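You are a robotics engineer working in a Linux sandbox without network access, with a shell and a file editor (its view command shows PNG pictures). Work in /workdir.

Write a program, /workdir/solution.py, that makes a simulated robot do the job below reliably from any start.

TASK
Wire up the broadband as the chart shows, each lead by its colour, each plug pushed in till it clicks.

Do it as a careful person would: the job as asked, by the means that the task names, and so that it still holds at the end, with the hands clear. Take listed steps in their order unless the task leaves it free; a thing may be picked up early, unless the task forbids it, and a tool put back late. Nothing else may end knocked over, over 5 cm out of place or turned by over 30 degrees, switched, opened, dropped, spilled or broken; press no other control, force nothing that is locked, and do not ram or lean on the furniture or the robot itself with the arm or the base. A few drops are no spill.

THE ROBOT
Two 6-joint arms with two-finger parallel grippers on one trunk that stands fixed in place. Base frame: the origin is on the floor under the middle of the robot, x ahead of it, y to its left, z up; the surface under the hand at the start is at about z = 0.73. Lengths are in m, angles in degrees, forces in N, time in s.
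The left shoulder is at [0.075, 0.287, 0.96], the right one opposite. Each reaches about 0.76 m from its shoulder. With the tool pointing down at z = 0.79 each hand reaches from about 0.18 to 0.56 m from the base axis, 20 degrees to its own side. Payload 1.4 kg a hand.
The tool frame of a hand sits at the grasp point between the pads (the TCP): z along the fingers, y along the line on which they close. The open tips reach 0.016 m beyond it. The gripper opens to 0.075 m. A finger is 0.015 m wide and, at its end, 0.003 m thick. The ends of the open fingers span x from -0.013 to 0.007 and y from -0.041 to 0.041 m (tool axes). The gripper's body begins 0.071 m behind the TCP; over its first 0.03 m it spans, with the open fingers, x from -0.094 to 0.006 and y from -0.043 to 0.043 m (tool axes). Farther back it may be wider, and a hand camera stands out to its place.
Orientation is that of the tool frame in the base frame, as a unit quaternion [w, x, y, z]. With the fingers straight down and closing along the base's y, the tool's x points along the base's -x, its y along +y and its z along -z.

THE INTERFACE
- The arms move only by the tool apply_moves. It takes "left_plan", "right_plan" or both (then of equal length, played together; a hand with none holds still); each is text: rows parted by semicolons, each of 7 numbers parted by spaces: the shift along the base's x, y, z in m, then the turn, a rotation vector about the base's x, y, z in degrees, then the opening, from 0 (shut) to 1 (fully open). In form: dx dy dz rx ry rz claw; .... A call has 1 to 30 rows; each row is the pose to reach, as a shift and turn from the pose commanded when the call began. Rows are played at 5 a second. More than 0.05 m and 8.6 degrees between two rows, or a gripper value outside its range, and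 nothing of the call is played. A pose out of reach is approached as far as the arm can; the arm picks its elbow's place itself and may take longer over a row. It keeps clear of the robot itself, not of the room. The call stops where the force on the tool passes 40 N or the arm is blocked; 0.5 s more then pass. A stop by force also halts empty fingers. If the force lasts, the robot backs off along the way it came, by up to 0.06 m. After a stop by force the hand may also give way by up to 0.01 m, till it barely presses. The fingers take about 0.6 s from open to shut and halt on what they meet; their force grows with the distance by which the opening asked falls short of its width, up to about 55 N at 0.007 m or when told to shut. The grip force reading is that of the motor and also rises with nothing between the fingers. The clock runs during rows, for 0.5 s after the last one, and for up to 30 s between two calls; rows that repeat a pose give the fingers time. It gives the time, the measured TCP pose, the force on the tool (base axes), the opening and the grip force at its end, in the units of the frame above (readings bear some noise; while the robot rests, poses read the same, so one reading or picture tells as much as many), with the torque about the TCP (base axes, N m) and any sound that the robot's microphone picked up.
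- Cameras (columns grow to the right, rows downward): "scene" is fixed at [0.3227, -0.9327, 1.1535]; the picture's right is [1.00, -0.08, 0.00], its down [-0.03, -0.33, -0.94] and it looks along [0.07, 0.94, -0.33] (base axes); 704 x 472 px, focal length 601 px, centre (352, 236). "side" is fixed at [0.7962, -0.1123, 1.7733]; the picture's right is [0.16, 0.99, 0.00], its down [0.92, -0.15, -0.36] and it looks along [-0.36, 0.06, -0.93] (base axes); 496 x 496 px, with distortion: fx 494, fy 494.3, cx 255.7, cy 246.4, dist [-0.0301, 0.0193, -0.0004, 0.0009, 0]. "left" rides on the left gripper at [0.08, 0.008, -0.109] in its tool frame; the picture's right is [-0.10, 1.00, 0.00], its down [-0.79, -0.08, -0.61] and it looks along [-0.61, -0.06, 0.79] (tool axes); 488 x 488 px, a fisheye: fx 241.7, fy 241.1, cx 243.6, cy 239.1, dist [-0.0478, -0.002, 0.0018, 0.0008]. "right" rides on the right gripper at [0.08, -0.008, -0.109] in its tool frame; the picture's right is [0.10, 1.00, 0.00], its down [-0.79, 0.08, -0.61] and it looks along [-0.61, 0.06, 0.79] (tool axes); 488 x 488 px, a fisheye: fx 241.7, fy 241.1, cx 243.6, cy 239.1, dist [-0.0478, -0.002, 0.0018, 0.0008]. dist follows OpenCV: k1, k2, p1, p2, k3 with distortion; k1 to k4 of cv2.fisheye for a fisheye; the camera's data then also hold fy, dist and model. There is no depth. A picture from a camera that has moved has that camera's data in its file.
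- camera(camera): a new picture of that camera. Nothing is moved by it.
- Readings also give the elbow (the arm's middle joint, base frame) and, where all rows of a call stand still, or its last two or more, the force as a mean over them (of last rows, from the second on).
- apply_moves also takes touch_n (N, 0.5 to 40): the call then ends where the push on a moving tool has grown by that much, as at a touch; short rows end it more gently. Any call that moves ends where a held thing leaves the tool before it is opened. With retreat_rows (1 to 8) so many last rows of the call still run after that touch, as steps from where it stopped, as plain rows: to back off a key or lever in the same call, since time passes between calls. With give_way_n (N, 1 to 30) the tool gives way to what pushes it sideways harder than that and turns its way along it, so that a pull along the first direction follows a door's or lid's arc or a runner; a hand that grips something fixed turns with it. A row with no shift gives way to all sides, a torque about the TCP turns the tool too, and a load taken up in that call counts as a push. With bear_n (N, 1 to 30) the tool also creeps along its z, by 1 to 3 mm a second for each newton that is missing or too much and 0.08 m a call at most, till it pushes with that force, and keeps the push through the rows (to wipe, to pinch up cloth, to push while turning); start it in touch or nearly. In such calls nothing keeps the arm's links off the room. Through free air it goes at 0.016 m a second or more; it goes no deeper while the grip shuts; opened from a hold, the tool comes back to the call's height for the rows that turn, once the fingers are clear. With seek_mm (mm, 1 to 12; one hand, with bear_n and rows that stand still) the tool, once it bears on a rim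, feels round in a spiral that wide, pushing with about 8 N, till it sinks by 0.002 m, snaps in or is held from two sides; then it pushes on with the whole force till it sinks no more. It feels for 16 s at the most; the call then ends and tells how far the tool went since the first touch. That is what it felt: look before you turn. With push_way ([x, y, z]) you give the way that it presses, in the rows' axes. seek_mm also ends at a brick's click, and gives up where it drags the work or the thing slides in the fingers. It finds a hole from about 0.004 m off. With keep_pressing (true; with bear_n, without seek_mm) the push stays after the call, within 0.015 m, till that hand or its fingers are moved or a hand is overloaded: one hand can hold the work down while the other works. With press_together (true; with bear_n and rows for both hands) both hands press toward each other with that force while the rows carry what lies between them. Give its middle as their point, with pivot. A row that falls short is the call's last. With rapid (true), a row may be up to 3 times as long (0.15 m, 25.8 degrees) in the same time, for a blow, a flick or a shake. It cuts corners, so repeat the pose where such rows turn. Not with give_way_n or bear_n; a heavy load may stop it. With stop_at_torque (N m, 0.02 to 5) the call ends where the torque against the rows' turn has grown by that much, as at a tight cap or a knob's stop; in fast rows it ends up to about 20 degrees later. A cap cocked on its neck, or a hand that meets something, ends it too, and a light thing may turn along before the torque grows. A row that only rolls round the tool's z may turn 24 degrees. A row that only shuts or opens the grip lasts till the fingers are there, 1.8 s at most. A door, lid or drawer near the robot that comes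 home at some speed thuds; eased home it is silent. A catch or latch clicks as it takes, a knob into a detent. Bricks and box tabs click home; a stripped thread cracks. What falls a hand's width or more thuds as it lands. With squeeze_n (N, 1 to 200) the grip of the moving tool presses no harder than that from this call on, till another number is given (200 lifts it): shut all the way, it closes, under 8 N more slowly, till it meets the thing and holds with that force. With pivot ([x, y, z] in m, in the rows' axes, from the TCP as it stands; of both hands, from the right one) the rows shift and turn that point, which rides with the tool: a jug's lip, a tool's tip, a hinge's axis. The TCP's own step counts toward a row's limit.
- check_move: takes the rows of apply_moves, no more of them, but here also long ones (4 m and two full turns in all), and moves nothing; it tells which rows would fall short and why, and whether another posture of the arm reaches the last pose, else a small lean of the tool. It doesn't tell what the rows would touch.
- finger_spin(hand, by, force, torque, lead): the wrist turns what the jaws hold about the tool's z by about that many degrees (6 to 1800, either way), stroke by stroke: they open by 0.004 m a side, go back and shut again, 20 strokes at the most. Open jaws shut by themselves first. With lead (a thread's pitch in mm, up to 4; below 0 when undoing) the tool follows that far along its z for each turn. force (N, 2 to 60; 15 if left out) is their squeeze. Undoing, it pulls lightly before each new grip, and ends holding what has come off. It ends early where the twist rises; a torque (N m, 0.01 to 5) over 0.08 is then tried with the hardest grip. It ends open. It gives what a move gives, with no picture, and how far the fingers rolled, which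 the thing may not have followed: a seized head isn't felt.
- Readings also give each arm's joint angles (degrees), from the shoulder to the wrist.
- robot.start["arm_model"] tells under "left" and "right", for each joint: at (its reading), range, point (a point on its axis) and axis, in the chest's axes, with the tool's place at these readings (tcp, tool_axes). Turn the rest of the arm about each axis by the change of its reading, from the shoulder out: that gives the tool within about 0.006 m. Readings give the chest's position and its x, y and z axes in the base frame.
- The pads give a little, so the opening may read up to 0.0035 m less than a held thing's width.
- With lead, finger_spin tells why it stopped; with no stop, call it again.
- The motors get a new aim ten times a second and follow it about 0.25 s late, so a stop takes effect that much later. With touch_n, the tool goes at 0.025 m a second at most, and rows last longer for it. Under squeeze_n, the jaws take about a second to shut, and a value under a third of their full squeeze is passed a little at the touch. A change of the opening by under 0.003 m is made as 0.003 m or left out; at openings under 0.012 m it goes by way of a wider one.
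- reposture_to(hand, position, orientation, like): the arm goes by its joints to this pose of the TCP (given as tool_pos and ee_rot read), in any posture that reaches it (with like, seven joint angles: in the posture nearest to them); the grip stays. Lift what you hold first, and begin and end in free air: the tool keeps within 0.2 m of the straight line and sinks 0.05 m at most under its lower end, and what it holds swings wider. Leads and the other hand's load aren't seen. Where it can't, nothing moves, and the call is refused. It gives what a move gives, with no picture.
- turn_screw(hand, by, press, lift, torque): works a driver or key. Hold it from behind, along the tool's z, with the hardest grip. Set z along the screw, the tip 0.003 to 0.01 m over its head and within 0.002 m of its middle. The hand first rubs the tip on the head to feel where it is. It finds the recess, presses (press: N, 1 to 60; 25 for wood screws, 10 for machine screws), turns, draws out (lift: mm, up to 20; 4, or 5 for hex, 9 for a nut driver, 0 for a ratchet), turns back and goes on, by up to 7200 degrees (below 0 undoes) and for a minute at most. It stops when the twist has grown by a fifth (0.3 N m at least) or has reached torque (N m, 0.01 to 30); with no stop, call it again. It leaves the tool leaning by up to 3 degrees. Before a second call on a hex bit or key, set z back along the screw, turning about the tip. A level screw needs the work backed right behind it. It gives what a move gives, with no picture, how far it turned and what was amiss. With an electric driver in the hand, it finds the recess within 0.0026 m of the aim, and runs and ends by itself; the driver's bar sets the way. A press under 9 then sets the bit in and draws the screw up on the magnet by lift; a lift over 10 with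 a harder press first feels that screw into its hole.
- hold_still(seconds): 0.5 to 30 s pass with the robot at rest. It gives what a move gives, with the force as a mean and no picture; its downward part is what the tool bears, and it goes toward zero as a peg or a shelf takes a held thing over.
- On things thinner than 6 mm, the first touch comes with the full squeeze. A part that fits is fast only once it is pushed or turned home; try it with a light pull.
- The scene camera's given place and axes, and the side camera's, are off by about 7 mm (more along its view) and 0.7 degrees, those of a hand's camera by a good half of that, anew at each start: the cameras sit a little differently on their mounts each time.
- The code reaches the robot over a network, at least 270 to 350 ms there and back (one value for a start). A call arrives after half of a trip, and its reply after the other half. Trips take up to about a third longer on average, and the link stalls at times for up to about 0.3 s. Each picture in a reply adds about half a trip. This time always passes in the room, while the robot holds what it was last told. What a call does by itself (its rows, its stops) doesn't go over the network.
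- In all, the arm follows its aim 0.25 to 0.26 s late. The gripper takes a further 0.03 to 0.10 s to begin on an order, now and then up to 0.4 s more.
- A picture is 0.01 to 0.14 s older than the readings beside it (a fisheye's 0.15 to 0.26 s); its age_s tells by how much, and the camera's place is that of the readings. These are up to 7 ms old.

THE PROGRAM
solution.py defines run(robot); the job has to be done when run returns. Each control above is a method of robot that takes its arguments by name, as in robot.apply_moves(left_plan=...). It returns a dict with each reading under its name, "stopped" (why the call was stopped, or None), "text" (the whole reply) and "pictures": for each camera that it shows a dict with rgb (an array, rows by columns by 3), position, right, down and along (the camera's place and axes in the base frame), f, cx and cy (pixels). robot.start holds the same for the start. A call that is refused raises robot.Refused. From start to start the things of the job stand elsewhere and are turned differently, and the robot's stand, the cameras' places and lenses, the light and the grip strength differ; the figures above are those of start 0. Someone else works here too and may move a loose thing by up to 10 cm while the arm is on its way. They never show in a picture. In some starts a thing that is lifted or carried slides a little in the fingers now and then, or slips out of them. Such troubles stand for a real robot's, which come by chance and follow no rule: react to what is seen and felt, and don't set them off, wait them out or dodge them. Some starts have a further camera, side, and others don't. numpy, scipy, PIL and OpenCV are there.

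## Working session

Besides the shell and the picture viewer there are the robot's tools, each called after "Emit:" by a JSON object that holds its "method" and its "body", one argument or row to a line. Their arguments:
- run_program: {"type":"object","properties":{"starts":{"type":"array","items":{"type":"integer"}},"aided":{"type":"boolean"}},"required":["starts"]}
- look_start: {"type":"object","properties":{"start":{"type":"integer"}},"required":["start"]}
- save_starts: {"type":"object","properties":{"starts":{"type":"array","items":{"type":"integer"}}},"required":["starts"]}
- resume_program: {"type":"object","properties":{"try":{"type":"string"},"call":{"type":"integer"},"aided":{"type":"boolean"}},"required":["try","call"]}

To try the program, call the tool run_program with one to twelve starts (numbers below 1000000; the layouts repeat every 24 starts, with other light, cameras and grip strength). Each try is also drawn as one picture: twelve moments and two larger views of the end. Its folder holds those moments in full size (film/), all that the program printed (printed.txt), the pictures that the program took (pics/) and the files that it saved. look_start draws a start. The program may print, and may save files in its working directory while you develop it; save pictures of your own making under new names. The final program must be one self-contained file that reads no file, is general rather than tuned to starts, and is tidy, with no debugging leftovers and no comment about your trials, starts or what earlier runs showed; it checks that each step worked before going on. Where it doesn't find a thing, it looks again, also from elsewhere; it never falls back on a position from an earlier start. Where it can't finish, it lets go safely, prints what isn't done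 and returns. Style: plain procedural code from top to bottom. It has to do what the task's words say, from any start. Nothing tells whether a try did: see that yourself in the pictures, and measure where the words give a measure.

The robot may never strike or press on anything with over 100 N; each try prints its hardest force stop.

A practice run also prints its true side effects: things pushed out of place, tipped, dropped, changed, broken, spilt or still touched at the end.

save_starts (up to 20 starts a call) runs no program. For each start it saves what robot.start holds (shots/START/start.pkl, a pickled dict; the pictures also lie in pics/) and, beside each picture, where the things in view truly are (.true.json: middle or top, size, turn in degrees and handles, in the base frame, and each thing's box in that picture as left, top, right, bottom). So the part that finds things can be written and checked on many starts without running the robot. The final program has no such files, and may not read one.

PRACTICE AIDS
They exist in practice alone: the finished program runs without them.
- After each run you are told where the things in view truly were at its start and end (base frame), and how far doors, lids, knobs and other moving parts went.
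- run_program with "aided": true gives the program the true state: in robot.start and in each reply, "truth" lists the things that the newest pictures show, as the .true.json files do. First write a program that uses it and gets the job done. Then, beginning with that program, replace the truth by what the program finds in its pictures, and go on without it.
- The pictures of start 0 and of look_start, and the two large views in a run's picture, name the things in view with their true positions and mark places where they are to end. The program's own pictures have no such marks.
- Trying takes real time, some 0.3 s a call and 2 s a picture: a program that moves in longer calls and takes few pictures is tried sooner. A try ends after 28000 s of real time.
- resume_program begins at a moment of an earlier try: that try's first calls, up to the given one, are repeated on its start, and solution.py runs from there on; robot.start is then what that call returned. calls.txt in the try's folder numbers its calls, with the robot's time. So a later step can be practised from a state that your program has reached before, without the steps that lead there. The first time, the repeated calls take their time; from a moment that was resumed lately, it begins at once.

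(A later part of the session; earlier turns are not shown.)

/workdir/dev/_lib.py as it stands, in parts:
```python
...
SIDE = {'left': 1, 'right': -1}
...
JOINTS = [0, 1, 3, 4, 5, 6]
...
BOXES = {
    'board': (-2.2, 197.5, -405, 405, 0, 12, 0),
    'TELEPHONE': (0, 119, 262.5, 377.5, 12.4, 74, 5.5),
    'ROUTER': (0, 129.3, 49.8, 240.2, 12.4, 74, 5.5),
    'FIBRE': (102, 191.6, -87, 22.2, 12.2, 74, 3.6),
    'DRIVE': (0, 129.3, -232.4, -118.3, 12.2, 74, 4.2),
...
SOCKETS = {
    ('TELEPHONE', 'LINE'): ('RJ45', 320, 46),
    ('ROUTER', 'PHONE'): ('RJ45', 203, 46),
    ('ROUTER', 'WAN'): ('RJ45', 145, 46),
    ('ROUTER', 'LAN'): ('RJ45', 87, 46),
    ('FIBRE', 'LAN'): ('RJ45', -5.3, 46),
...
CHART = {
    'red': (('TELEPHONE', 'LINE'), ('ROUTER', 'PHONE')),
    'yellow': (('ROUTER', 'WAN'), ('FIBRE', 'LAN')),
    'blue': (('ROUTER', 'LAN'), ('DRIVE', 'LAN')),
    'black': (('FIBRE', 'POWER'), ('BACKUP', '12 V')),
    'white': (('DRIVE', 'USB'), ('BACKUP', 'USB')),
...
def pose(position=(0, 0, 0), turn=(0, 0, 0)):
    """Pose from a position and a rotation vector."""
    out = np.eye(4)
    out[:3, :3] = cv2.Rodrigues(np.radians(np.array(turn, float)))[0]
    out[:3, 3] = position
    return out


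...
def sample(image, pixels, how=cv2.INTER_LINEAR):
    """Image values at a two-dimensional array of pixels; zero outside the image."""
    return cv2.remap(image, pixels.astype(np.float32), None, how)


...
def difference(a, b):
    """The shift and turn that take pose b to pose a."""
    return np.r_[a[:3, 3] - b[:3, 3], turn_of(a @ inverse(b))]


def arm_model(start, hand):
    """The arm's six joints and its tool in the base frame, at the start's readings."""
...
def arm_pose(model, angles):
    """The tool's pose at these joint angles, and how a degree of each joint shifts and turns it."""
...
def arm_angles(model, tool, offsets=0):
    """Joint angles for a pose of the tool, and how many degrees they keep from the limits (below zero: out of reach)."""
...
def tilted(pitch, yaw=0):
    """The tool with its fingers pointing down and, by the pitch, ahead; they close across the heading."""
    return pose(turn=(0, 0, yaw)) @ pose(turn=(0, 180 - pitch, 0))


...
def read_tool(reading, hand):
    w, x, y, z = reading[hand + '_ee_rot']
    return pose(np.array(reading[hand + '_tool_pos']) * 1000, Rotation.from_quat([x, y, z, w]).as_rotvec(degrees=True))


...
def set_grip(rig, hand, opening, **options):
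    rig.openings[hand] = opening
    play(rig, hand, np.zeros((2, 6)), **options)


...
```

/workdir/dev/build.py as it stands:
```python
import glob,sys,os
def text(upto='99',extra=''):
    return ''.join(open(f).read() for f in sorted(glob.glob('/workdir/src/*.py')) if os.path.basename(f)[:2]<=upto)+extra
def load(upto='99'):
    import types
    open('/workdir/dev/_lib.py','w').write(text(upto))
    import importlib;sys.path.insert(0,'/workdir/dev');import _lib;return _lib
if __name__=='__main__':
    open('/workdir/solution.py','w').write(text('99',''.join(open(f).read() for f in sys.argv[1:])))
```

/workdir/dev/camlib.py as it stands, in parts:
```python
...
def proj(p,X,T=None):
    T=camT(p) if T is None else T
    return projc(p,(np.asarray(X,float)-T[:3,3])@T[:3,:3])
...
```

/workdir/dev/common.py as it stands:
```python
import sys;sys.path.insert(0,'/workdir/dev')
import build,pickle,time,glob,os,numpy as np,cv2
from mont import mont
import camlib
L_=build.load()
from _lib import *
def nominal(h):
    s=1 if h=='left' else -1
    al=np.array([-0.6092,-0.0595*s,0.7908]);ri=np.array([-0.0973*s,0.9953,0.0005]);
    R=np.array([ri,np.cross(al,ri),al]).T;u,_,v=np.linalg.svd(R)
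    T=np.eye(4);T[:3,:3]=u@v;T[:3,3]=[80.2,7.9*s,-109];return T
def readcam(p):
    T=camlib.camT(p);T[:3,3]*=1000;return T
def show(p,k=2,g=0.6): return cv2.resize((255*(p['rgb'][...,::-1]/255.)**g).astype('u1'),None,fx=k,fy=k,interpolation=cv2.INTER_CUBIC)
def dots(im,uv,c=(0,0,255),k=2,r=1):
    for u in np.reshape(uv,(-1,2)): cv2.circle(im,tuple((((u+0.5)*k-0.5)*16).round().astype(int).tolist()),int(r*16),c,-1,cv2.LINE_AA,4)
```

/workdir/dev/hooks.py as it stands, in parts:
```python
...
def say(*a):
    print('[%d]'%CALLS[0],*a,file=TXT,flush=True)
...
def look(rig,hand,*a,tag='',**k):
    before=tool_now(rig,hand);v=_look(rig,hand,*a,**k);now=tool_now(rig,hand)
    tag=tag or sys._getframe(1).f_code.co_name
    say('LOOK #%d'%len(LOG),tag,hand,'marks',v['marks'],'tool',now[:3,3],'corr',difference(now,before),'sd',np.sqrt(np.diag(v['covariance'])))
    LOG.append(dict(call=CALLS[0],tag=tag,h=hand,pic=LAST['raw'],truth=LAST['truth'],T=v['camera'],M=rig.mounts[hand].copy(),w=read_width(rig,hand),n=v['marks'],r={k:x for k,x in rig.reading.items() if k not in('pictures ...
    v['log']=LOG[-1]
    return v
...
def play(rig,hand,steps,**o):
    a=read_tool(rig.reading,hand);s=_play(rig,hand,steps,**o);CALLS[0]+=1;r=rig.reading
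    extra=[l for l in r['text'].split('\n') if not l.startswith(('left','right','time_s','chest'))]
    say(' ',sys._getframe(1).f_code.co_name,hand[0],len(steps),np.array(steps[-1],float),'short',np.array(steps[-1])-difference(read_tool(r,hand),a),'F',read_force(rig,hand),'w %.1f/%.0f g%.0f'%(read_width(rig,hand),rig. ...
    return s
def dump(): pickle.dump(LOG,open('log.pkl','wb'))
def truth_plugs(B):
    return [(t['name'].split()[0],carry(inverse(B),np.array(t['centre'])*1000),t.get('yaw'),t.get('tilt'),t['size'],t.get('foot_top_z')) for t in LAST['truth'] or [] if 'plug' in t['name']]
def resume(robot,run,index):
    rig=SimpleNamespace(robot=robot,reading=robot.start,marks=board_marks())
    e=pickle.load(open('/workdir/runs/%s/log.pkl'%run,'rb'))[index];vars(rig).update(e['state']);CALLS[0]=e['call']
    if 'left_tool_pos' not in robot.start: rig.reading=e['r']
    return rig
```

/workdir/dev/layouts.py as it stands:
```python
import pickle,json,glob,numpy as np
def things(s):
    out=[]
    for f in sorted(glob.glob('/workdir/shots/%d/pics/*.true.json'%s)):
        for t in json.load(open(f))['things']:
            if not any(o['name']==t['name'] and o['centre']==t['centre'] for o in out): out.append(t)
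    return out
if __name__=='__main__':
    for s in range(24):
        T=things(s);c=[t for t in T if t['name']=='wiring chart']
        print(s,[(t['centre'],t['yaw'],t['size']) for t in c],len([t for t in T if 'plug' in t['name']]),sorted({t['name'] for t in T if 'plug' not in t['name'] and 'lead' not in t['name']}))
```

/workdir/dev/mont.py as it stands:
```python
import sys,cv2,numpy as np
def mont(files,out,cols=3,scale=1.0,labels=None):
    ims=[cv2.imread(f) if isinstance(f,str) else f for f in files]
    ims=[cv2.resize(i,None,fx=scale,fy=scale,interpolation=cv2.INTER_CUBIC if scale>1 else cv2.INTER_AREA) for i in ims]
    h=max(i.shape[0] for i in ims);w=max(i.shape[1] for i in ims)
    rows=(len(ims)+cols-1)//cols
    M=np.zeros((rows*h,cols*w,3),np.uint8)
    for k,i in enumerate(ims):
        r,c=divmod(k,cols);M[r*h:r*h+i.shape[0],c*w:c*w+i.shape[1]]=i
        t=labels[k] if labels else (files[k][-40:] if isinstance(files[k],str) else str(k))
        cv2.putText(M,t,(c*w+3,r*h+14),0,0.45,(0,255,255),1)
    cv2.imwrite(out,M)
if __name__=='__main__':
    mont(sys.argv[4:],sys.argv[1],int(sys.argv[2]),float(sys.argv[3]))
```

```bash
cd /workdir; cut -c1-230 runs/009_start1/log.txt
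```

```text
[57]   to l 6 [ 4.  0.  0.  0. -0. -0.] short [ 3.5 -0.1 -0.4 -0.  -0.5 -0. ] F [-4.5 -0.5  3.2] w 14.0/0 g50  
[57]      meanF [-5.2, -0.25, 3.51] [0.0, -0.1, -0.01] [0.5 0.1 0.4 0.  0.5 0. ]
[58]   to l 6 [ 4.  0.  1.  0. -1. -0.] short [ 2.7  -0.5   0.9  -0.34 -1.    0.38] F [-5.   0.5  4.4] w 14.0/0 g50  
[58]      meanF [-5.3, -0.55, 2.78] [0.01, -0.19, -0.01] [ 1.8   0.6   0.5   0.35  0.5  -0.38]
[59]   to l 6 [ 4.  0.  1. -0. -1.  0.] short [ 2.5   0.2   0.9   0.01 -0.53  0.  ] F [-2.6 -1.1  3.4] w 14.0/0 g50  
[59]      meanF [-2.01, -0.94, 2.83] [0.02, 0.0, 0.01] [ 3.3   0.4   0.6   0.34  0.03 -0.38]
[60]   to l 6 [ 4.  0.  1. -0. -1. -0.] short [ 2.9  -0.1   1.8   0.12 -0.39  0.04] F [-4.6  0.3  4.5] w 14.0/0 g50  
[60]      meanF [-5.47, -0.5, 4.89] [-0.07, -0.24, 0.02] [ 4.4   0.5  -0.2   0.23 -0.58 -0.41]
[61]   to l 6 [ 0.  6.  0. -0.  0. -0.] short [ 0.    5.4   0.    0.24 -0.01  0.43] F [-4.  -1.9  5. ] w 14.0/0 g50  
[61]      meanF [-5.17, -1.88, 4.7] [0.05, -0.19, 0.02] [ 4.4   1.1  -0.2  -0.01 -0.58 -0.84]
[62]   to l 6 [  0. -12.   0.  -0.   0.  -0.] short [ 0.4  -9.2  -0.1  -0.6   0.12 -0.41] F [-5.1  1.   3.5] w 14.0/0 g50  
[62]      meanF [-5.15, 0.96, 3.45] [-0.05, -0.03, -0.04] [ 4.   -1.7  -0.1   0.59 -0.7  -0.43]
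[63]   to l 6 [ 0.  6.  6. -0.  0. -0.] short [-0.2   3.9   5.8   0.03 -0.11 -0.11] F [-2.7 -0.4 -0.5] w 14.0/0 g50  
[63]      meanF [-2.62, -0.82, -0.2] [0.02, -0.02, 0.02] [ 4.2   0.4   0.1   0.56 -0.59 -0.32]
[64]   to l 6 [  0.   0. -12.  -0.   0.  -0.] short [ -0.1   -0.1  -11.6    0.11  -0.     0.03] F [-6.2 -0.5  6.8] w 14.0/0 g50  
[64]      meanF [-5.91, -0.08, 7.39] [-0.06, -0.18, 0.01] [ 4.3   0.5  -0.3   0.45 -0.58 -0.35]
[65]   to l 6 [ 0.    0.    6.    3.   -0.    0.08] short [ 0.    2.4   5.7   1.66 -0.1   0.17] F [-4.2  0.9  3.1] w 14.0/0 g50  
[65]      meanF [-5.43, 1.08, 2.61] [-0.35, 0.01, -0.1] [ 4.3  -1.9   0.    1.79 -0.48 -0.45]
[66]   to l 6 [ 0.    0.    0.   -6.   -0.   -0.16] short [-0.1  -2.3  -0.2  -2.66 -0.04 -0.16] F [-3.5 -2.4  4.5] w 14.0/0 g50  
[66]      meanF [-2.01, -2.05, 3.74] [0.31, -0.02, 0.02] [ 4.4   0.4   0.2  -1.55 -0.46 -0.44]
[67]   to l 6 [0.   0.   0.   2.92 0.08 3.08] short [-0.1   1.5   0.2   1.21  0.18  0.32] F [-3.7 -0.4  2.6] w 14.0/0 g50  
[67]      meanF [-3.44, -0.22, 1.55] [-0.01, 0.07, -0.06] [ 4.5  -1.1   0.    0.18 -0.59  2.31]
[68]   to l 6 [ 0.    0.    0.    0.16 -0.   -6.  ] short [-0.3  -2.3   0.3   0.04  0.11 -1.02] F [-4.9 -0.6  3.5] w 14.0/0 g50  
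[68]      meanF [-3.53, -0.37, 2.83] [-0.04, -0.07, 0.02] [ 4.8   1.2  -0.3   0.27 -0.72 -2.67]
[69]   to l 6 [ 0.    0.    0.   -0.08  0.    3.  ] short [-0.1   0.6  -0.1   0.29 -0.03  1.31] F [-4.   0.3  3.2] w 14.0/0 g50  
[69]      meanF [-4.31, -0.17, 2.57] [0.0, -0.02, -0.07] [ 4.9   0.6  -0.2  -0.09 -0.69 -0.98]
[70] LOOK #0 run left marks 10 tool [-31.62 320.36  59.01] corr [-0.6  -0.03 -0.11 -0.05  0.1  -0.09] sd [0.38 0.26 0.25 0.06 0.15 0.11]
[70]    truth (array([-19.4, 321. ,  45. ]), -91.0, 92)
[71]   to l 6 [ 6.    0.    3.75 -0.   -1.5  -0.  ] short [ 5.7   0.3   3.65 -0.35 -1.49 -0.46] F [-4.9 -1.   3.7] w 14.0/0 g51  
[71]      meanF [-4.85, -0.13, 2.91] [-0.05, -0.1, -0.04] [ 5.2   0.3  -0.1   0.26 -0.69 -0.52]
[72] LOOK #1 run left marks 10 tool [-31.45 320.01  59.02] corr [-0.15  0.   -0.06 -0.05  0.11  0.03] sd [0.38 0.25 0.25 0.06 0.15 0.11]
[72]    truth (array([-19.4, 320. ,  45. ]), -90.0, 92)
[73]   to l 6 [ 6.    0.    2.25  0.   -1.5   0.  ] short [ 5.7   0.    2.35 -0.11 -1.36 -0.03] F [-6.5 -0.5  4.1] w 14.0/0 g50  
[73]      meanF [-8.24, -0.01, 3.78] [-0.05, -0.17, -0.06] [ 5.5   0.3  -0.2   0.37 -0.84 -0.49]
[74] LOOK #2 run left marks 10 tool [-31.42 319.96  58.94] corr [-0.27 -0.05 -0.02 -0.04  0.01  0.01] sd [0.39 0.25 0.25 0.06 0.15 0.11]
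[74]    truth (array([-19.4, 320. ,  45. ]), -90.0, 92)
[75]   to l 6 [ 6.    0.    2.25 -0.   -1.5   0.  ] short [ 5.7   0.    2.25 -0.14 -1.39  0.08] F [-7.4  0.2  5.6] w 14.0/0 g50  
[75]      meanF [-6.02, -0.06, 5.5] [-0.1, -0.11, -0.03] [ 5.8   0.3  -0.2   0.51 -0.95 -0.57]
[76] LOOK #3 run left marks 10 tool [-31.43 319.97  58.93] corr [-0.28  0.02 -0.03 -0.    0.02 -0.03] sd [0.39 0.25 0.25 0.06 0.16 0.11]
[76]    truth (array([-19.4, 320. ,  45. ]), -90.0, 92)
[77]   to l 6 [ 6.    0.    2.25  0.   -1.5  -0.  ] short [ 5.8   0.3   2.35  0.   -1.28  0.  ] F [-8.4 -0.2  7.1] w 14.0/0 g51  
[77]      meanF [-8.66, -0.09, 7.49] [-0.13, -0.16, -0.03] [ 6.    0.   -0.3   0.51 -1.17 -0.57]
[78] LOOK #4 run left marks 10 tool [-31.43 319.98  58.85] corr [-0.19  0.3  -0.02  0.06  0.09  0.03] sd [0.39 0.25 0.25 0.06 0.15 0.12]
[78]    truth (array([-19.4, 320. ,  45. ]), -90.0, 92)
[79]   to l 6 [ 6.    0.    2.25  0.   -1.5  -0.  ] short [ 5.7   0.    2.35 -0.11 -1.36 -0.03] F [-10.7   0.5   9.5] w 14.0/0 g50  
[79]      meanF [-10.63, 0.13, 9.38] [-0.12, -0.21, 0.0] [ 6.3   0.   -0.4   0.62 -1.31 -0.54]
[80] LOOK #5 run left marks 10 tool [-31.4  319.88  58.79] corr [-0.27 -0.1   0.01 -0.02  0.03  0.03] sd [0.39 0.26 0.25 0.06 0.15 0.12]
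[80]    truth (array([-19.4, 320. ,  45. ]), -90.0, 92)
```

```bash
cd /workdir; cat > /tmp/k.py <<'E'
import sys;sys.path.insert(0,'dev')
from common import *
np.set_printoptions(precision=3,suppress=True,linewidth=200)
R,M=pickle.load(open('runs/009_start1/R.pkl','rb'));m=M['left'];D=[];T=[]
for cmd,r in R:
    q=np.array(r['left_joint angles'])[JOINTS];t,J=arm_pose(m,q);rd=read_tool(r,'left')
    q0=arm_angles(m,rd)[0];qc=arm_angles(m,cmd)[0]
    F=np.array(r['left_mean force']);N=np.array(r['left_torque'])
    tau=(J[:3]/1000*180/np.pi).T@F+J[3:].T@N
    D.append(qc-q0);T.append(-tau)
    print((qc-q0),-tau,q0-q)
D=np.array(D);T=np.array(T)
for j in range(6):
    A=np.c_[np.radians(D[:,j]),np.ones(len(D))];c=np.linalg.lstsq(A,T[:,j],rcond=None)[0];print(j,c,(A@c-T[:,j]).std())
E
python /tmp/k.py
```

```text
[-0.025  0.409 -0.419 -0.493  0.041 -0.057] [-0.415  0.757 -0.876 -0.775  0.109 -0.004] [ 0.025 -0.006  0.04  -0.067 -0.071 -0.035]
[-0.045  0.278  0.013 -1.802  0.045  0.358] [-0.56   0.508 -1.015 -0.763  0.145 -0.014] [ 0.025  0.005 -0.077  0.049  0.027 -0.037]
[-0.088  0.351 -0.116 -2.274  0.087  0.282] [-0.542  0.941  0.087 -0.183  0.151 -0.04 ] [ 0.047  0.026 -0.139  0.121  0.087  0.049]
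[-0.058  0.462 -0.627 -2.245  0.259  0.248] [-0.517  1.496 -0.416 -0.536  0.169 -0.078] [-0.003  0.023 -0.025 -0.116 -0.087 -0.007]
[-0.633  0.371 -0.457 -2.317  0.351  0.014] [-1.149  1.432 -0.351 -0.508  0.304 -0.077] [-0.025 -0.017  0.059 -0.114 -0.028  0.065]
[ 0.291  0.659 -1.016 -1.951  0.162  0.738] [ 0.116  0.657 -0.989 -0.844 -0.031  0.048] [ 0.042 -0.027  0.081 -0.123 -0.044 -0.039]
[-0.214 -0.295 -0.869 -1.29  -0.152  0.207] [-0.512 -0.521 -0.995 -0.565  0.155 -0.045] [-0.048 -0.021  0.064 -0.018 -0.076 -0.067]
[-0.152  1.266 -0.403 -3.302 -0.01   0.229] [-0.356  2.483  0.054 -0.482  0.09  -0.044] [-0.009  0.038 -0.027 -0.001 -0.018  0.011]
[ 0.161  0.54  -0.655 -2.245  1.629 -0.364] [ 0.092  0.228 -1.338 -0.986  0.241 -0.053] [ 0.01   0.119 -0.204  0.076  0.08  -0.059]
[-0.514  0.399 -0.264 -2.801 -0.995  0.593] [-1.056  1.364  0.383 -0.079  0.096  0.052] [ 0.015  0.007 -0.029  0.023 -0.076  0.025]
[-0.198  0.455 -0.571 -2.259  0.438  0.298] [-0.36   0.026 -0.922 -0.699  0.134  0.042] [ 0.007  0.033 -0.024 -0.117  0.059 -0.014]
[-0.085  0.439 -0.664 -2.089 -0.258 -0.342] [-0.346  0.733 -0.446 -0.455  0.127 -0.061] [ 0.051 -0.023 -0.028 -0.02  -0.007  0.049]
[ 0.148  0.466 -0.695 -2.005  0.922  0.747] [-0.388  0.417 -0.881 -0.714  0.128  0.047] [-0.01   0.019 -0.157  0.143 -0.05   0.093]
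[-0.106  0.272 -0.609 -3.46   0.415  0.211] [-0.371  0.561 -0.904 -0.723  0.142 -0.002] [ 0.013 -0.002 -0.042 -0.087  0.001 -0.011]
[-0.185  0.384 -0.739 -4.811  0.406  0.07 ] [-0.521  0.42  -1.88  -1.335  0.178  0.018] [ 0.061  0.007 -0.065  0.101  0.05  -0.013]
[-0.262  0.527 -0.845 -6.25   0.428  0.034] [-0.395  1.548 -0.589 -0.728  0.166 -0.034] [ 0.005  0.016 -0.132  0.159  0.063 -0.024]
[-0.342  0.757 -1.148 -7.46   0.512 -0.141] [-0.554  2.034 -0.97  -1.081  0.221 -0.052] [ 0.052 -0.028 -0.019 -0.026  0.01   0.001]
[-0.422  0.966 -1.336 -8.854  0.488 -0.292] [-0.527  2.582 -1.142 -1.304  0.171 -0.063] [ 0.1   -0.018 -0.043 -0.04   0.059 -0.002]
0 [63.482 -0.296] 0.15387009109944674
1 [119.255  -0.025] 0.49811799585409317
2 [44.338 -0.242] 0.46693763783397346
3 [ 4.753 -0.442] 0.267837893219462
4 [3.261 0.135] 0.060537146951981785
5 [ 5.518 -0.035] 0.030640050221276312
```

```bash
cd /workdir; cat > dev/e3.py <<'E'
TB=pose((561.4,-80,730))
def tell(colour,near):
    t=[x for x in truth_plugs(TB) if x[0]==colour]
    if t: say('   truth',min(t,key=lambda x:np.linalg.norm(x[1]-near))[1:4])
def run(robot):
    rig=resume(robot,'007_start1',8);h='left';R=[]
    try:
        base=read_tool(rig.reading,h)
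        def rep():
            r=rig.reading;q=np.array(r['left_joint angles'])[JOINTS];J=arm_pose(rig.models[h],q)[1];F=np.array(r.get('left_mean force',r['left_contact_force']))
            say('     meanF',F,r['left_torque'],'moved',difference(read_tool(r,h),base),'q',q,'tau',-((J[:3]/1000*180/np.pi).T@F+J[3:].T@r['left_torque']))
        rep()
        for k in range(6):
            play(rig,h,[np.array([8,0,0,0,0,0])*k for k in(0.33,0.67,1,1,1,1)]);rep()
        look(rig,h);tell('red',[0,320,46])
        play(rig,h,[np.array([-42,0,0,0,0,0])*k for k in(0.2,0.4,0.6,0.8,1,1,1,1)]);rep()
        look(rig,h);tell('red',[0,320,46])
        play(rig,h,np.zeros((8,6)),bear_n=25,push_way=[1,0,0],seek_mm=2);rep()
        look(rig,h);tell('red',[0,320,46])
        play(rig,h,np.zeros((8,6)));rep()
        set_grip(rig,h,30);rep()
        play(rig,h,[np.array([-80,0,0,0,0,0])*k for k in(0.2,0.4,0.6,0.8,1,1,1,1)]);rep()
        look(rig,h);tell('red',[0,320,46])
    except Exception: say(traceback.format_exc())
    dump()
E
python dev/build.py dev/hooks.py dev/e3.py
```

```text
(no output)
```

Emit:
{"method": "resume_program", "body": {
  "try": "runs/007_start1",
  "call": 56,
  "aided": true
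}}

```text
start 1: the program ran to its end; ended at 103 s after 15 calls; force stops 0; side effects: none; picture: runs/010_start1/film.png
truly, at the start (base frame, m): yellow lead middle [0.351, -0.116, 0.732]; yellow plug middle [0.423, -0.005, 0.736], turned -54.0 degrees; yellow plug middle [0.479, -0.083, 0.736], turned -54.0 degrees; blue lead middle [0.321, 0.086, 0.732]; blue plug middle [0.436, 0.151, 0.736], turned -82.0 degrees; blue plug middle [0.45, 0.056, 0.736], turned -82.0 degrees; black lead middle [0.337, -0.332, 0.733]; black plug middle [0.449, -0.27, 0.736], turned -85.0 degrees; black plug middle [0.466, -0.366, 0.736], turned -85.0 degrees; red lead middle [0.32, 0.262, 0.732]; red plug middle [0.449, 0.29, 0.736], turned -99.0 degrees; red plug middle [0.433, 0.195, 0.736], turned -99.0 degrees; white lead middle [0.361, -0.282, 0.732]; white plug middle [0.482, -0.232, 0.735], turned -89.0 degrees; white plug middle [0.482, -0.328, 0.734], turned -89.0 degrees
truly, at the end (base frame, m): yellow lead middle [0.351, -0.116, 0.732]; yellow plug middle [0.423, -0.005, 0.736], turned -54.0 degrees; yellow plug middle [0.479, -0.083, 0.736], turned -54.0 degrees; blue lead middle [0.321, 0.086, 0.732]; blue plug middle [0.436, 0.151, 0.736], turned -82.0 degrees; blue plug middle [0.45, 0.056, 0.736], turned -82.0 degrees; black lead middle [0.337, -0.332, 0.733]; black plug middle [0.449, -0.27, 0.736], turned -85.0 degrees; black plug middle [0.466, -0.366, 0.736], turned -85.0 degrees; red lead middle [0.386, 0.26, 0.744]; red plug middle [0.547, 0.24, 0.777], turned -90.0 degrees; red plug middle [0.434, 0.194, 0.736], turned -95.0 degrees; white lead middle [0.361, -0.282, 0.732]; white plug middle [0.482, -0.232, 0.735],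 turned -89.0 degrees; white plug middle [0.482, -0.328, 0.734], turned -89.0 degrees; thumb nut middle [0.33, -0.65, 0.741], turned -90.0 degrees
```

```bash
cd /workdir; cut -c1-420 runs/010_start1/log.txt
```

```text
[56]      meanF [-0.4 -0.3  2.2] [-0.01, -0.12, -0.05] moved [ 0.  0.  0.  0. -0. -0.] q [  7.8  38.8 103.7   6.3  94.1   5.7] tau [-0.21  1.04  0.61  0.23  0.06  0.02]
[57]   run l 6 [8. 0. 0. 0. 0. 0.] short [ 5.9  -0.2  -1.   -0.23 -0.97 -0.07] F [-5.2 -0.6  3.6] w 14.0/0 g50  
[57]      meanF [-5.66  0.14  3.05] [-0.02, -0.04, 0.01] moved [2.1  0.2  1.   0.23 0.97 0.07] q [  7.7  39.5 101.8   8.5  94.1   5.7] tau [-0.24  0.41 -1.25 -1.    0.07 -0.01]
[58]   run l 6 [8. 0. 0. 0. 0. 0.] short [ 5.1  -0.2  -1.4  -0.18 -1.31  0.18] F [-6.3 -0.8  4.9] w 14.0/0 g50  
[58]      meanF [-7.82 -0.54  5.37] [0.02, -0.21, -0.03] moved [ 5.    0.4   2.4   0.41  2.28 -0.12] q [ 7.6 40.5 99.  11.5 94.   5.5] tau [-0.72  1.28 -1.18 -1.15  0.17  0.01]
[59]   run l 6 [8. 0. 0. 0. 0. 0.] short [ 6.2   0.2  -0.9  -0.12 -1.28 -0.04] F [-8.9 -1.   7.6] w 14.0/0 g50  
[59]      meanF [-10.11  -0.04   7.58] [0.02, -0.31, 0.01] moved [ 6.8   0.2   3.3   0.53  3.56 -0.08] q [ 7.6 41.4 96.6 14.3 93.9  5.4] tau [-0.57  1.99 -1.32 -1.48  0.09 -0.01]
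[60]   run l 6 [8. 0. 0. 0. 0. 0.] short [ 7.4  -0.2  -0.8  -0.01 -1.31 -0.01] F [-12.8  -0.4  10.3] w 14.0/0 g50  
[60]      meanF [-14.06   0.37   9.88] [-0.1, -0.51, 0.03] moved [ 7.4   0.4   4.1   0.54  4.86 -0.08] q [ 7.6 42.2 94.4 17.  93.8  5.4] tau [-0.58  2.57 -1.92 -2.1   0.16 -0.06]
[61]   run l 6 [8. 0. 0. 0. 0. 0.] short [ 7.3   0.2  -0.8   0.12 -1.89 -0.1 ] F [-12.8   1.2  11.1] w 14.0/0 g50  
[61]      meanF [-14.98   1.13  11.16] [-0.18, -0.52, 0.02] moved [8.1  0.2  4.9  0.41 6.75 0.01] q [ 7.4 43.4 91.5 20.6 93.5  5.6] tau [-0.27  3.01 -1.89 -2.35  0.13 -0.05]
[62]   run l 6 [8. 0. 0. 0. 0. 0.] short [ 7.6  -0.2  -0.3   0.1  -1.53  0.01] F [-14.5   1.   12.5] w 14.0/0 g50  
[62]      meanF [-16.44   0.51  12.74] [-0.17, -0.51, 0.07] moved [ 8.5   0.4   5.2   0.31  8.28 -0.02] q [ 7.3 44.5 89.  23.4 93.1  5.6] tau [-0.61  3.5  -1.94 -2.69  0.24 -0.12]
[63] LOOK #0 run left marks 11 tool [-28.13 319.77  62.51] corr [-1.49 -0.41  0.09 -0.04  0.14  0.01] sd [0.36 0.24 0.27 0.06 0.16 0.1 ]
[63]    truth (array([-18.4, 320. ,  47. ]), -90.0, 86)
[64]   run l 8 [-42.   0.   0.   0.   0.   0.] short [-39.7    0.5    5.7    0.08   7.92  -0.06] F [ 3.7 -0.7  1.7] w 14.0/0 g50  
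[64]      meanF [ 4.43 -1.21  1.3 ] [0.03, 0.43, -0.03] moved [ 6.2  -0.1  -0.5   0.22  0.36  0.06] q [  7.7  40.1 101.3   7.8  94.1   5.6] tau [-0.35  0.98  1.68  0.72  0.15 -0.01]
[65] LOOK #1 run left marks 10 tool [-29.58 319.73  58.3 ] corr [ 1.45  0.51 -0.3  -0.04 -0.04 -0.01] sd [0.38 0.25 0.25 0.06 0.15 0.12]
[65]    truth (array([-17.4, 320. ,  45. ]), -90.0, 94)
[66]   run l 8 [0. 0. 0. 0. 0. 0.] short [-4.8   0.7  -6.   -0.01 -8.51  0.2 ] F [ 1.3 -1.4 -3. ] w 14.0/0 g50 {'bear_n': 25, 'push_way': [1, 0, 0], 'seek_mm': 2} ['the left tool went since the first touch: [0.005, 0.0001, 0.0023]', 'heard: snap', 'stopped in row 8 (left hand): it sank and bears again, or is held from two sides; the commanded pose is now the measured one']
[66]      meanF [-13.19   0.36   8.22] [-0.11, 0.13, -0.02] moved [11.   -0.8   5.5   0.24  8.87 -0.15] q [ 7.3 45.4 87.1 25.1 92.9  5.5] tau [-0.59  1.37 -2.61 -2.83  0.29 -0.02]
[67] LOOK #2 run left marks 10 tool [-23.64 319.92  61.59] corr [ 0.48  0.81 -0.84  0.12 -0.12  0.04] sd [0.34 0.26 0.28 0.07 0.15 0.1 ]
[67]    truth (array([-14.4, 320. ,  47. ]), -90.0, 88)
[68]   run l 8 [0. 0. 0. 0. 0. 0.] short [-0.2   0.    0.4  -0.02 -0.    0.11] F [-2.1 -0.2 -0.6] w 14.0/0 g50  
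[68]      meanF [-1.4   0.19  0.13] [-0.09, -0.1, 0.01] moved [11.2  -0.8   5.1   0.27  8.87 -0.27] q [ 7.3 45.5 87.1 24.9 92.9  5.5] tau [ 0.02 -0.08 -0.36 -0.22  0.06 -0.04]
[69]   set_grip l 2 [0. 0. 0. 0. 0. 0.] short [ 0.   0.2  0.   0.   0.  -0. ] F [-1.9 -0.7  0.5] w 30.0/30 g0  
[69]      meanF [-1.47  0.25 -0.06] [-0.06, 0.06, -0.02] moved [11.2  -1.    5.1   0.27  8.87 -0.27] q [ 7.3 45.5 87.1 24.9 92.9  5.5] tau [ 0.02 -0.34 -0.61 -0.41  0.06  0.01]
[70]   run l 8 [-80.   0.   0.   0.   0.   0.] short [-2.1  -1.5   2.8  -0.24  0.36  0.07] F [ 1.3  0.2 -0.4] w 30.0/30 g0  
[70]      meanF [ 2.33 -0.21 -0.73] [-0.02, 0.02, -0.06] moved [-66.7    0.5    2.3    0.52   8.51  -0.32] q [  8.7  31.8 112.4  13.2  93.6   6.6] tau [-0.01  0.12  0.74  0.5   0.03  0.04]
[71] LOOK #3 run left marks 10 tool [-101.3   321.76   59.62] corr [0.2  1.7  1.86 0.01 0.12 0.35] sd [0.73 0.43 0.52 0.07 0.23 0.16]
[71]    truth (array([-14.4, 320. ,  47. ]), -90.0, 88)
```

```bash
cd /workdir; cat > /tmp/l.py <<'E'
import sys;sys.path.insert(0,'dev')
from common import *
import layouts
out={}
for s in range(24):
    st=pickle.load(open('shots/%d/start.pkl'%s,'rb'));best=[]
    # try the grid of board places in the fixed cameras: wood colour along the board's front edge and ends
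    for bx in (461,511,561,611):
        for by in range(-230,171,50):
            sc=0
            for c in ('scene','side','left','right'):
                if c not in st['pictures']: continue
                p=st['pictures'][c]
                if c in SIDE: continue
                g=np.log(p['rgb'].astype('f4')+12).mean(2)
                pts=[];ex=[]
                for n,b in BOXES.items():
                    if n=='board': continue
                    for u in np.linspace(b[0]+8,b[1]-8,5):
                        for v in np.linspace(b[2]+8,b[3]-8,6): pts.append([u+bx,v+by,804]);ex.append({'TELEPHONE':-1,'ROUTER':-1,'DRIVE':-0.2}.get(n,1))
                    for w in (20,45,68):
                        for v in np.linspace(b[2]+8,b[3]-8,6): pts.append([b[0]+bx,v+by,730+w]);ex.append({'TELEPHONE':-1,'ROUTER':-1,'DRIVE':-0.2}.get(n,1))
                uv=camlib.proj(p,np.array(pts)/1000);ok=(uv>0).all(1)&(uv<np.array(g.shape[::-1])-1).all(1)
                if ok.sum()>60: sc+=np.corrcoef(sample(g,uv[None])[0][ok],np.array(ex)[ok])[0,1]
            best.append((sc,bx,by))
    best.sort(reverse=True);out[s]=best[0][1:]
    print(s,[(round(b[0],2),b[1],b[2]) for b in best[:2]],'side' in st['pictures'])
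pickle.dump(out,open('dev/boards.pkl','wb'))
E
python /tmp/l.py
```

```text
0 [(np.float64(1.59), 611, -30), (np.float64(1.56), 561, -30)] True
1 [(np.float64(1.68), 561, -80), (np.float64(1.51), 561, -130)] True
2 [(np.float64(1.76), 561, -80), (np.float64(1.56), 611, -80)] True
3 [(np.float64(1.7), 561, -30), (np.float64(1.61), 611, -30)] True
4 [(np.float64(1.71), 561, -30), (np.float64(1.55), 611, -30)] True
5 [(np.float64(1.71), 561, -30), (np.float64(1.51), 611, -30)] True
6 [(np.float64(1.67), 561, -30), (np.float64(1.51), 611, -30)] True
7 [(np.float64(1.57), 611, 20), (np.float64(1.38), 561, 20)] True
8 [(np.float64(1.68), 561, 20), (np.float64(1.6), 611, 20)] True
9 [(np.float64(1.59), 511, -30), (np.float64(1.54), 561, -30)] True
10 [(np.float64(1.67), 561, 70), (np.float64(1.61), 561, 20)] True
11 [(np.float64(1.71), 561, -30), (np.float64(1.54), 611, -30)] True
12 [(np.float64(1.67), 561, -80), (np.float64(1.57), 611, -80)] True
13 [(np.float64(1.7), 561, -80), (np.float64(1.64), 611, -80)] True
14 [(np.float64(1.75), 561, -30), (np.float64(1.66), 611, -30)] True
15 [(np.float64(1.6), 611, -30), (np.float64(1.5), 561, -30)] True
16 [(np.float64(1.66), 511, 70), (np.float64(1.57), 561, 70)] True
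17 [(np.float64(1.7), 511, -80), (np.float64(1.57), 561, -80)] True
18 [(np.float64(1.53), 611, 20), (np.float64(1.52), 561, -30)] True
19 [(np.float64(1.73), 511, -80), (np.float64(1.63), 561, -80)] True
20 [(np.float64(1.65), 561, -30), (np.float64(1.57), 611, -30)] True
21 [(np.float64(1.73), 561, -30), (np.float64(1.55), 611, -30)] True
22 [(np.float64(1.65), 561, -30), (np.float64(1.56), 611, -30)] True
23 [(np.float64(1.58), 561, 20), (np.float64(1.5), 561, -30)] True
```

```bash
cd /workdir; cat > /tmp/l.py <<'E'
import sys;sys.path.insert(0,'dev')
from common import *
import layouts
Bd=pickle.load(open('dev/boards.pkl','rb'))
st=pickle.load(open('shots/0/start.pkl','rb'));M={h:arm_model(st,h) for h in SIDE}
def minp(h,P):
    for p in range(35,53,1):
        if arm_angles(M[h],P@tilted(p))[1]>28: return p
    return 99
for s in range(24):
    bx,by=Bd[s];bx=min(bx,561);T=layouts.things(s);line='%2d %d %4d '%(s,bx,by);bad=[]
    for c in ('red','blue','yellow','white','black'):
        P=sorted([t for t in T if t['name']==c+' plug'],key=lambda t:-t['centre'][1])
        line+=' |%s '%c[:2]+' '.join('%4d,%4d'%(t['centre'][0]*1000-bx,t['centre'][1]*1000-by) for t in P)+' %3d'%(P[0]['yaw']+90)
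        for t,sock in zip(P[::-1] if c=='white' else P,CHART[c]):
            G=pose(np.array(t['centre'])*1000+[0,0,11],[0,0,t['yaw']+90])@pose((-8,0,0));S=pose((bx+BOXES[sock[0]][0]-20,by+SOCKETS[sock][1],787))
            r={h:(minp(h,G),minp(h,S)) for h in SIDE}
            if min(max(v) for v in r.values())>40: bad.append((c,sock[1],r))
    print(line);print('      ',bad)
E
python /tmp/l.py
```

```text
 0 561  -30  |re  -58, 279  -52, 183   4 |bl -142, 201 -153, 106  -7 |ye  -74,  63 -124, -19 -31 |wh -127,-138  -96,-229  20 |bl -191,-259 -172,-353  12
       [('yellow', 'LAN', {'left': (35, 99), 'right': (35, 41)}), ('black', 'POWER', {'left': (99, 99), 'right': (99, 35)})]
 1 561  -80  |re -112, 370 -128, 275  -9 |bl -125, 231 -111, 136   8 |ye -138,  75  -82,  -3  36 |wh  -79,-152  -79,-248   1 |bl -112,-190  -95,-286   5
       []
 2 561  -80  |re -164, 386 -152, 291   8 |bl  -71, 164  -60,  69   6 |ye -145,  72 -106, -15  25 |wh  -95,-103 -159,-176 -39 |bl  -68,-275  -78,-370  -6
       []
 3 561  -30  |re  -60, 440  -63, 344  -1 |bl -131, 224 -131, 128   0 |ye -112,  10 -154, -76 -26 |wh  -53,-117  -97,-203 -27 |bl -157,-158 -145,-253   8
       [('yellow', 'LAN', {'left': (35, 99), 'right': (35, 41)})]
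 4 561  -30  |re -126, 287 -141, 192  -9 |bl -183,  87 -155,  -5  17 |ye  -68,  18  -60, -78   5 |wh -125, -77 -128,-173  -1 |bl  -93,-276  -81,-372   7
       [('yellow', 'LAN', {'left': (35, 99), 'right': (35, 41)})]
 5 561  -30  |re  -83, 267 -137, 187 -34 |bl -142, 104 -130,  17   1 |ye -142,  40 -139, -46 -24 |wh -148, -92 -126,-185  17 |bl -190,-248 -206,-338 -25
       [('yellow', 'LAN', {'left': (35, 99), 'right': (35, 41)}), ('black', 'POWER', {'left': (49, 99), 'right': (99, 35)}), ('black', '12 V', {'left': (99, 99), 'right': (99, 35)})]
 6 561  -30  |re  -58, 360 -103, 275 -28 |bl  -81, 225  -93, 129  -7 |ye -109,  60  -98, -35   7 |wh  -82,-160  -66,-255  13 |bl -150,-261 -152,-363   9
       [('yellow', 'LAN', {'left': (35, 99), 'right': (35, 41)})]
 7 561   20  |re  -86, 424  -81, 328   3 |bl -131, 232 -103, 140  17 |ye  -86,  71  -98, -24  -8 |wh  -84,-135  -69,-230   9 |bl -171,-266 -117,-346  34
       [('yellow', 'LAN', {'left': (35, 44), 'right': (35, 49)})]
 8 561   20  |re -141, 350 -143, 254  -2 |bl -179, 114 -186,  18  -5 |ye  -89,  49 -143, -30 -35 |wh  -77,-103  -93,-198  -8 |bl  -99,-314 -135,-403 -22
       [('yellow', 'LAN', {'left': (35, 44), 'right': (35, 49)})]
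 9 511  -30  |re  -54, 394  -71, 299 -10 |bl -103, 246 -116, 156   9 |ye  -88,  76 -128, -10 -23 |wh -114,-117 -112,-198  11 |bl  -57,-253  -96,-340 -23
       []
10 561   70  |re  -94, 395  -78, 302  11 |bl -103, 253 -111, 159 -17 |ye -102,  54  -63, -34  24 |wh -147, -79 -164,-177   6 |bl -221,-191 -221,-289 -13
       [('black', 'POWER', {'left': (35, 44), 'right': (35, 48)}), ('black', '12 V', {'left': (35, 99), 'right': (99, 35)})]
11 561  -30  |re -108, 402 -144, 313 -22 |bl  -86, 224  -96, 129  -6 |ye  -73,  52  -91, -42 -11 |wh -137,-100 -162,-192 -14 |bl  -57,-322  -40,-417  10
       [('yellow', 'LAN', {'left': (35, 99), 'right': (35, 41)})]
12 561  -80  |re -102, 332 -149, 249 -30 |bl -130, 103 -175,  18 -28 |ye  -68,  28  -69, -68  -1 |wh -118,-146 -137,-239  -8 |bl -138,-285 -170,-375 -19
       []
13 561  -80  |re -190, 341 -201, 251  -7 |bl  -94, 252  -76, 157  11 |ye -102,  54  -69, -36  20 |wh  -48,-152  -69,-246 -12 |bl  -91,-349  -51,-436  25
       [('red', 'LINE', {'left': (99, 35), 'right': (99, 99)}), ('red', 'PHONE', {'left': (99, 35), 'right': (35, 48)})]
14 561  -30  |re  -48, 438  -75, 346 -16 |bl -148, 195 -117, 104  22 |ye  -95,  35 -100, -61  -2 |wh -120,-152 -109,-249  12 |bl  -60,-304  -90,-395 -17
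       [('yellow', 'LAN', {'left': (35, 99), 'right': (35, 41)})]
15 561  -30  |re  -88, 375  -60, 283  17 |bl -112, 234 -137, 141 -16 |ye  -71,  27  -86, -68  -9 |wh -101,-153 -145,-238 -27 |bl  -71,-308  -64,-404   5
       [('yellow', 'LAN', {'left': (35, 99), 'right': (35, 41)})]
16 511   70  |re  -82, 266  -63, 171  12 |bl  -73,  87 -126,   6 -31 |ye  -57,  26  -97, -62 -24 |wh -107,-142 -101,-238   4 |bl  -67,-202  -64,-298   2
       []
17 511  -80  |re  -75, 255 -131, 164 -16 |bl -106, 215  -94, 120   6 |ye -111,  65 -126, -29  -9 |wh -117, -78 -154,-166 -22 |bl  -97,-275 -133,-364 -22
       [('white', 'USB', {'left': (38, 99), 'right': (99, 35)})]
18 561   20  |re  -94, 392  -89, 296   3 |bl -123, 249 -100, 156  14 |ye -102,  84 -100, -12   1 |wh -153, -84 -134,-178  12 |bl  -64,-275  -49,-369   9
       [('yellow', 'LAN', {'left': (35, 44), 'right': (35, 49)})]
19 511  -80  |re -111, 281  -95, 186  10 |bl -195, 106 -163,  16  19 |ye  -71,  34  -81, -61  -6 |wh  -48,-105  -55,-200  -3 |bl  -90,-311  -73,-405  10
       []
20 561  -30  |re  -51, 371  -71, 278 -12 |bl -171, 116 -205,  26 -21 |ye  -89,  54 -100, -41  -6 |wh  -99,-105 -134,-194 -21 |bl  -93,-280 -106,-375  -8
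       [('yellow', 'LAN', {'left': (35, 99), 'right': (35, 41)})]
21 561  -30  |re  -70, 341 -125, 262 -35 |bl -121, 187 -124,  91  -2 |ye -112,  54 -119, -42  -5 |wh -132,   8 -140, -88  -4 |bl -141,-277 -130,-372   7
       [('yellow', 'LAN', {'left': (35, 99), 'right': (35, 41)})]
22 561  -30  |re  -75, 421  -89, 326  -8 |bl  -95, 194  -68, 102  17 |ye  -78,  25 -117, -63 -20 |wh -120,-155  -78,-242  25 |bl -137,-295 -124,-393  11
       [('yellow', 'LAN', {'left': (35, 99), 'right': (35, 41)})]
23 561   20  |re  -83, 274  -99, 180  -9 |bl  -93, 214  -92, 119  -5 |ye -124,  13  -93, -78  18 |wh  -56,-159  -72,-253  -9 |bl  -68,-376  -15,-456  34
       [('yellow', 'LAN', {'left': (35, 44), 'right': (35, 49)})]
```

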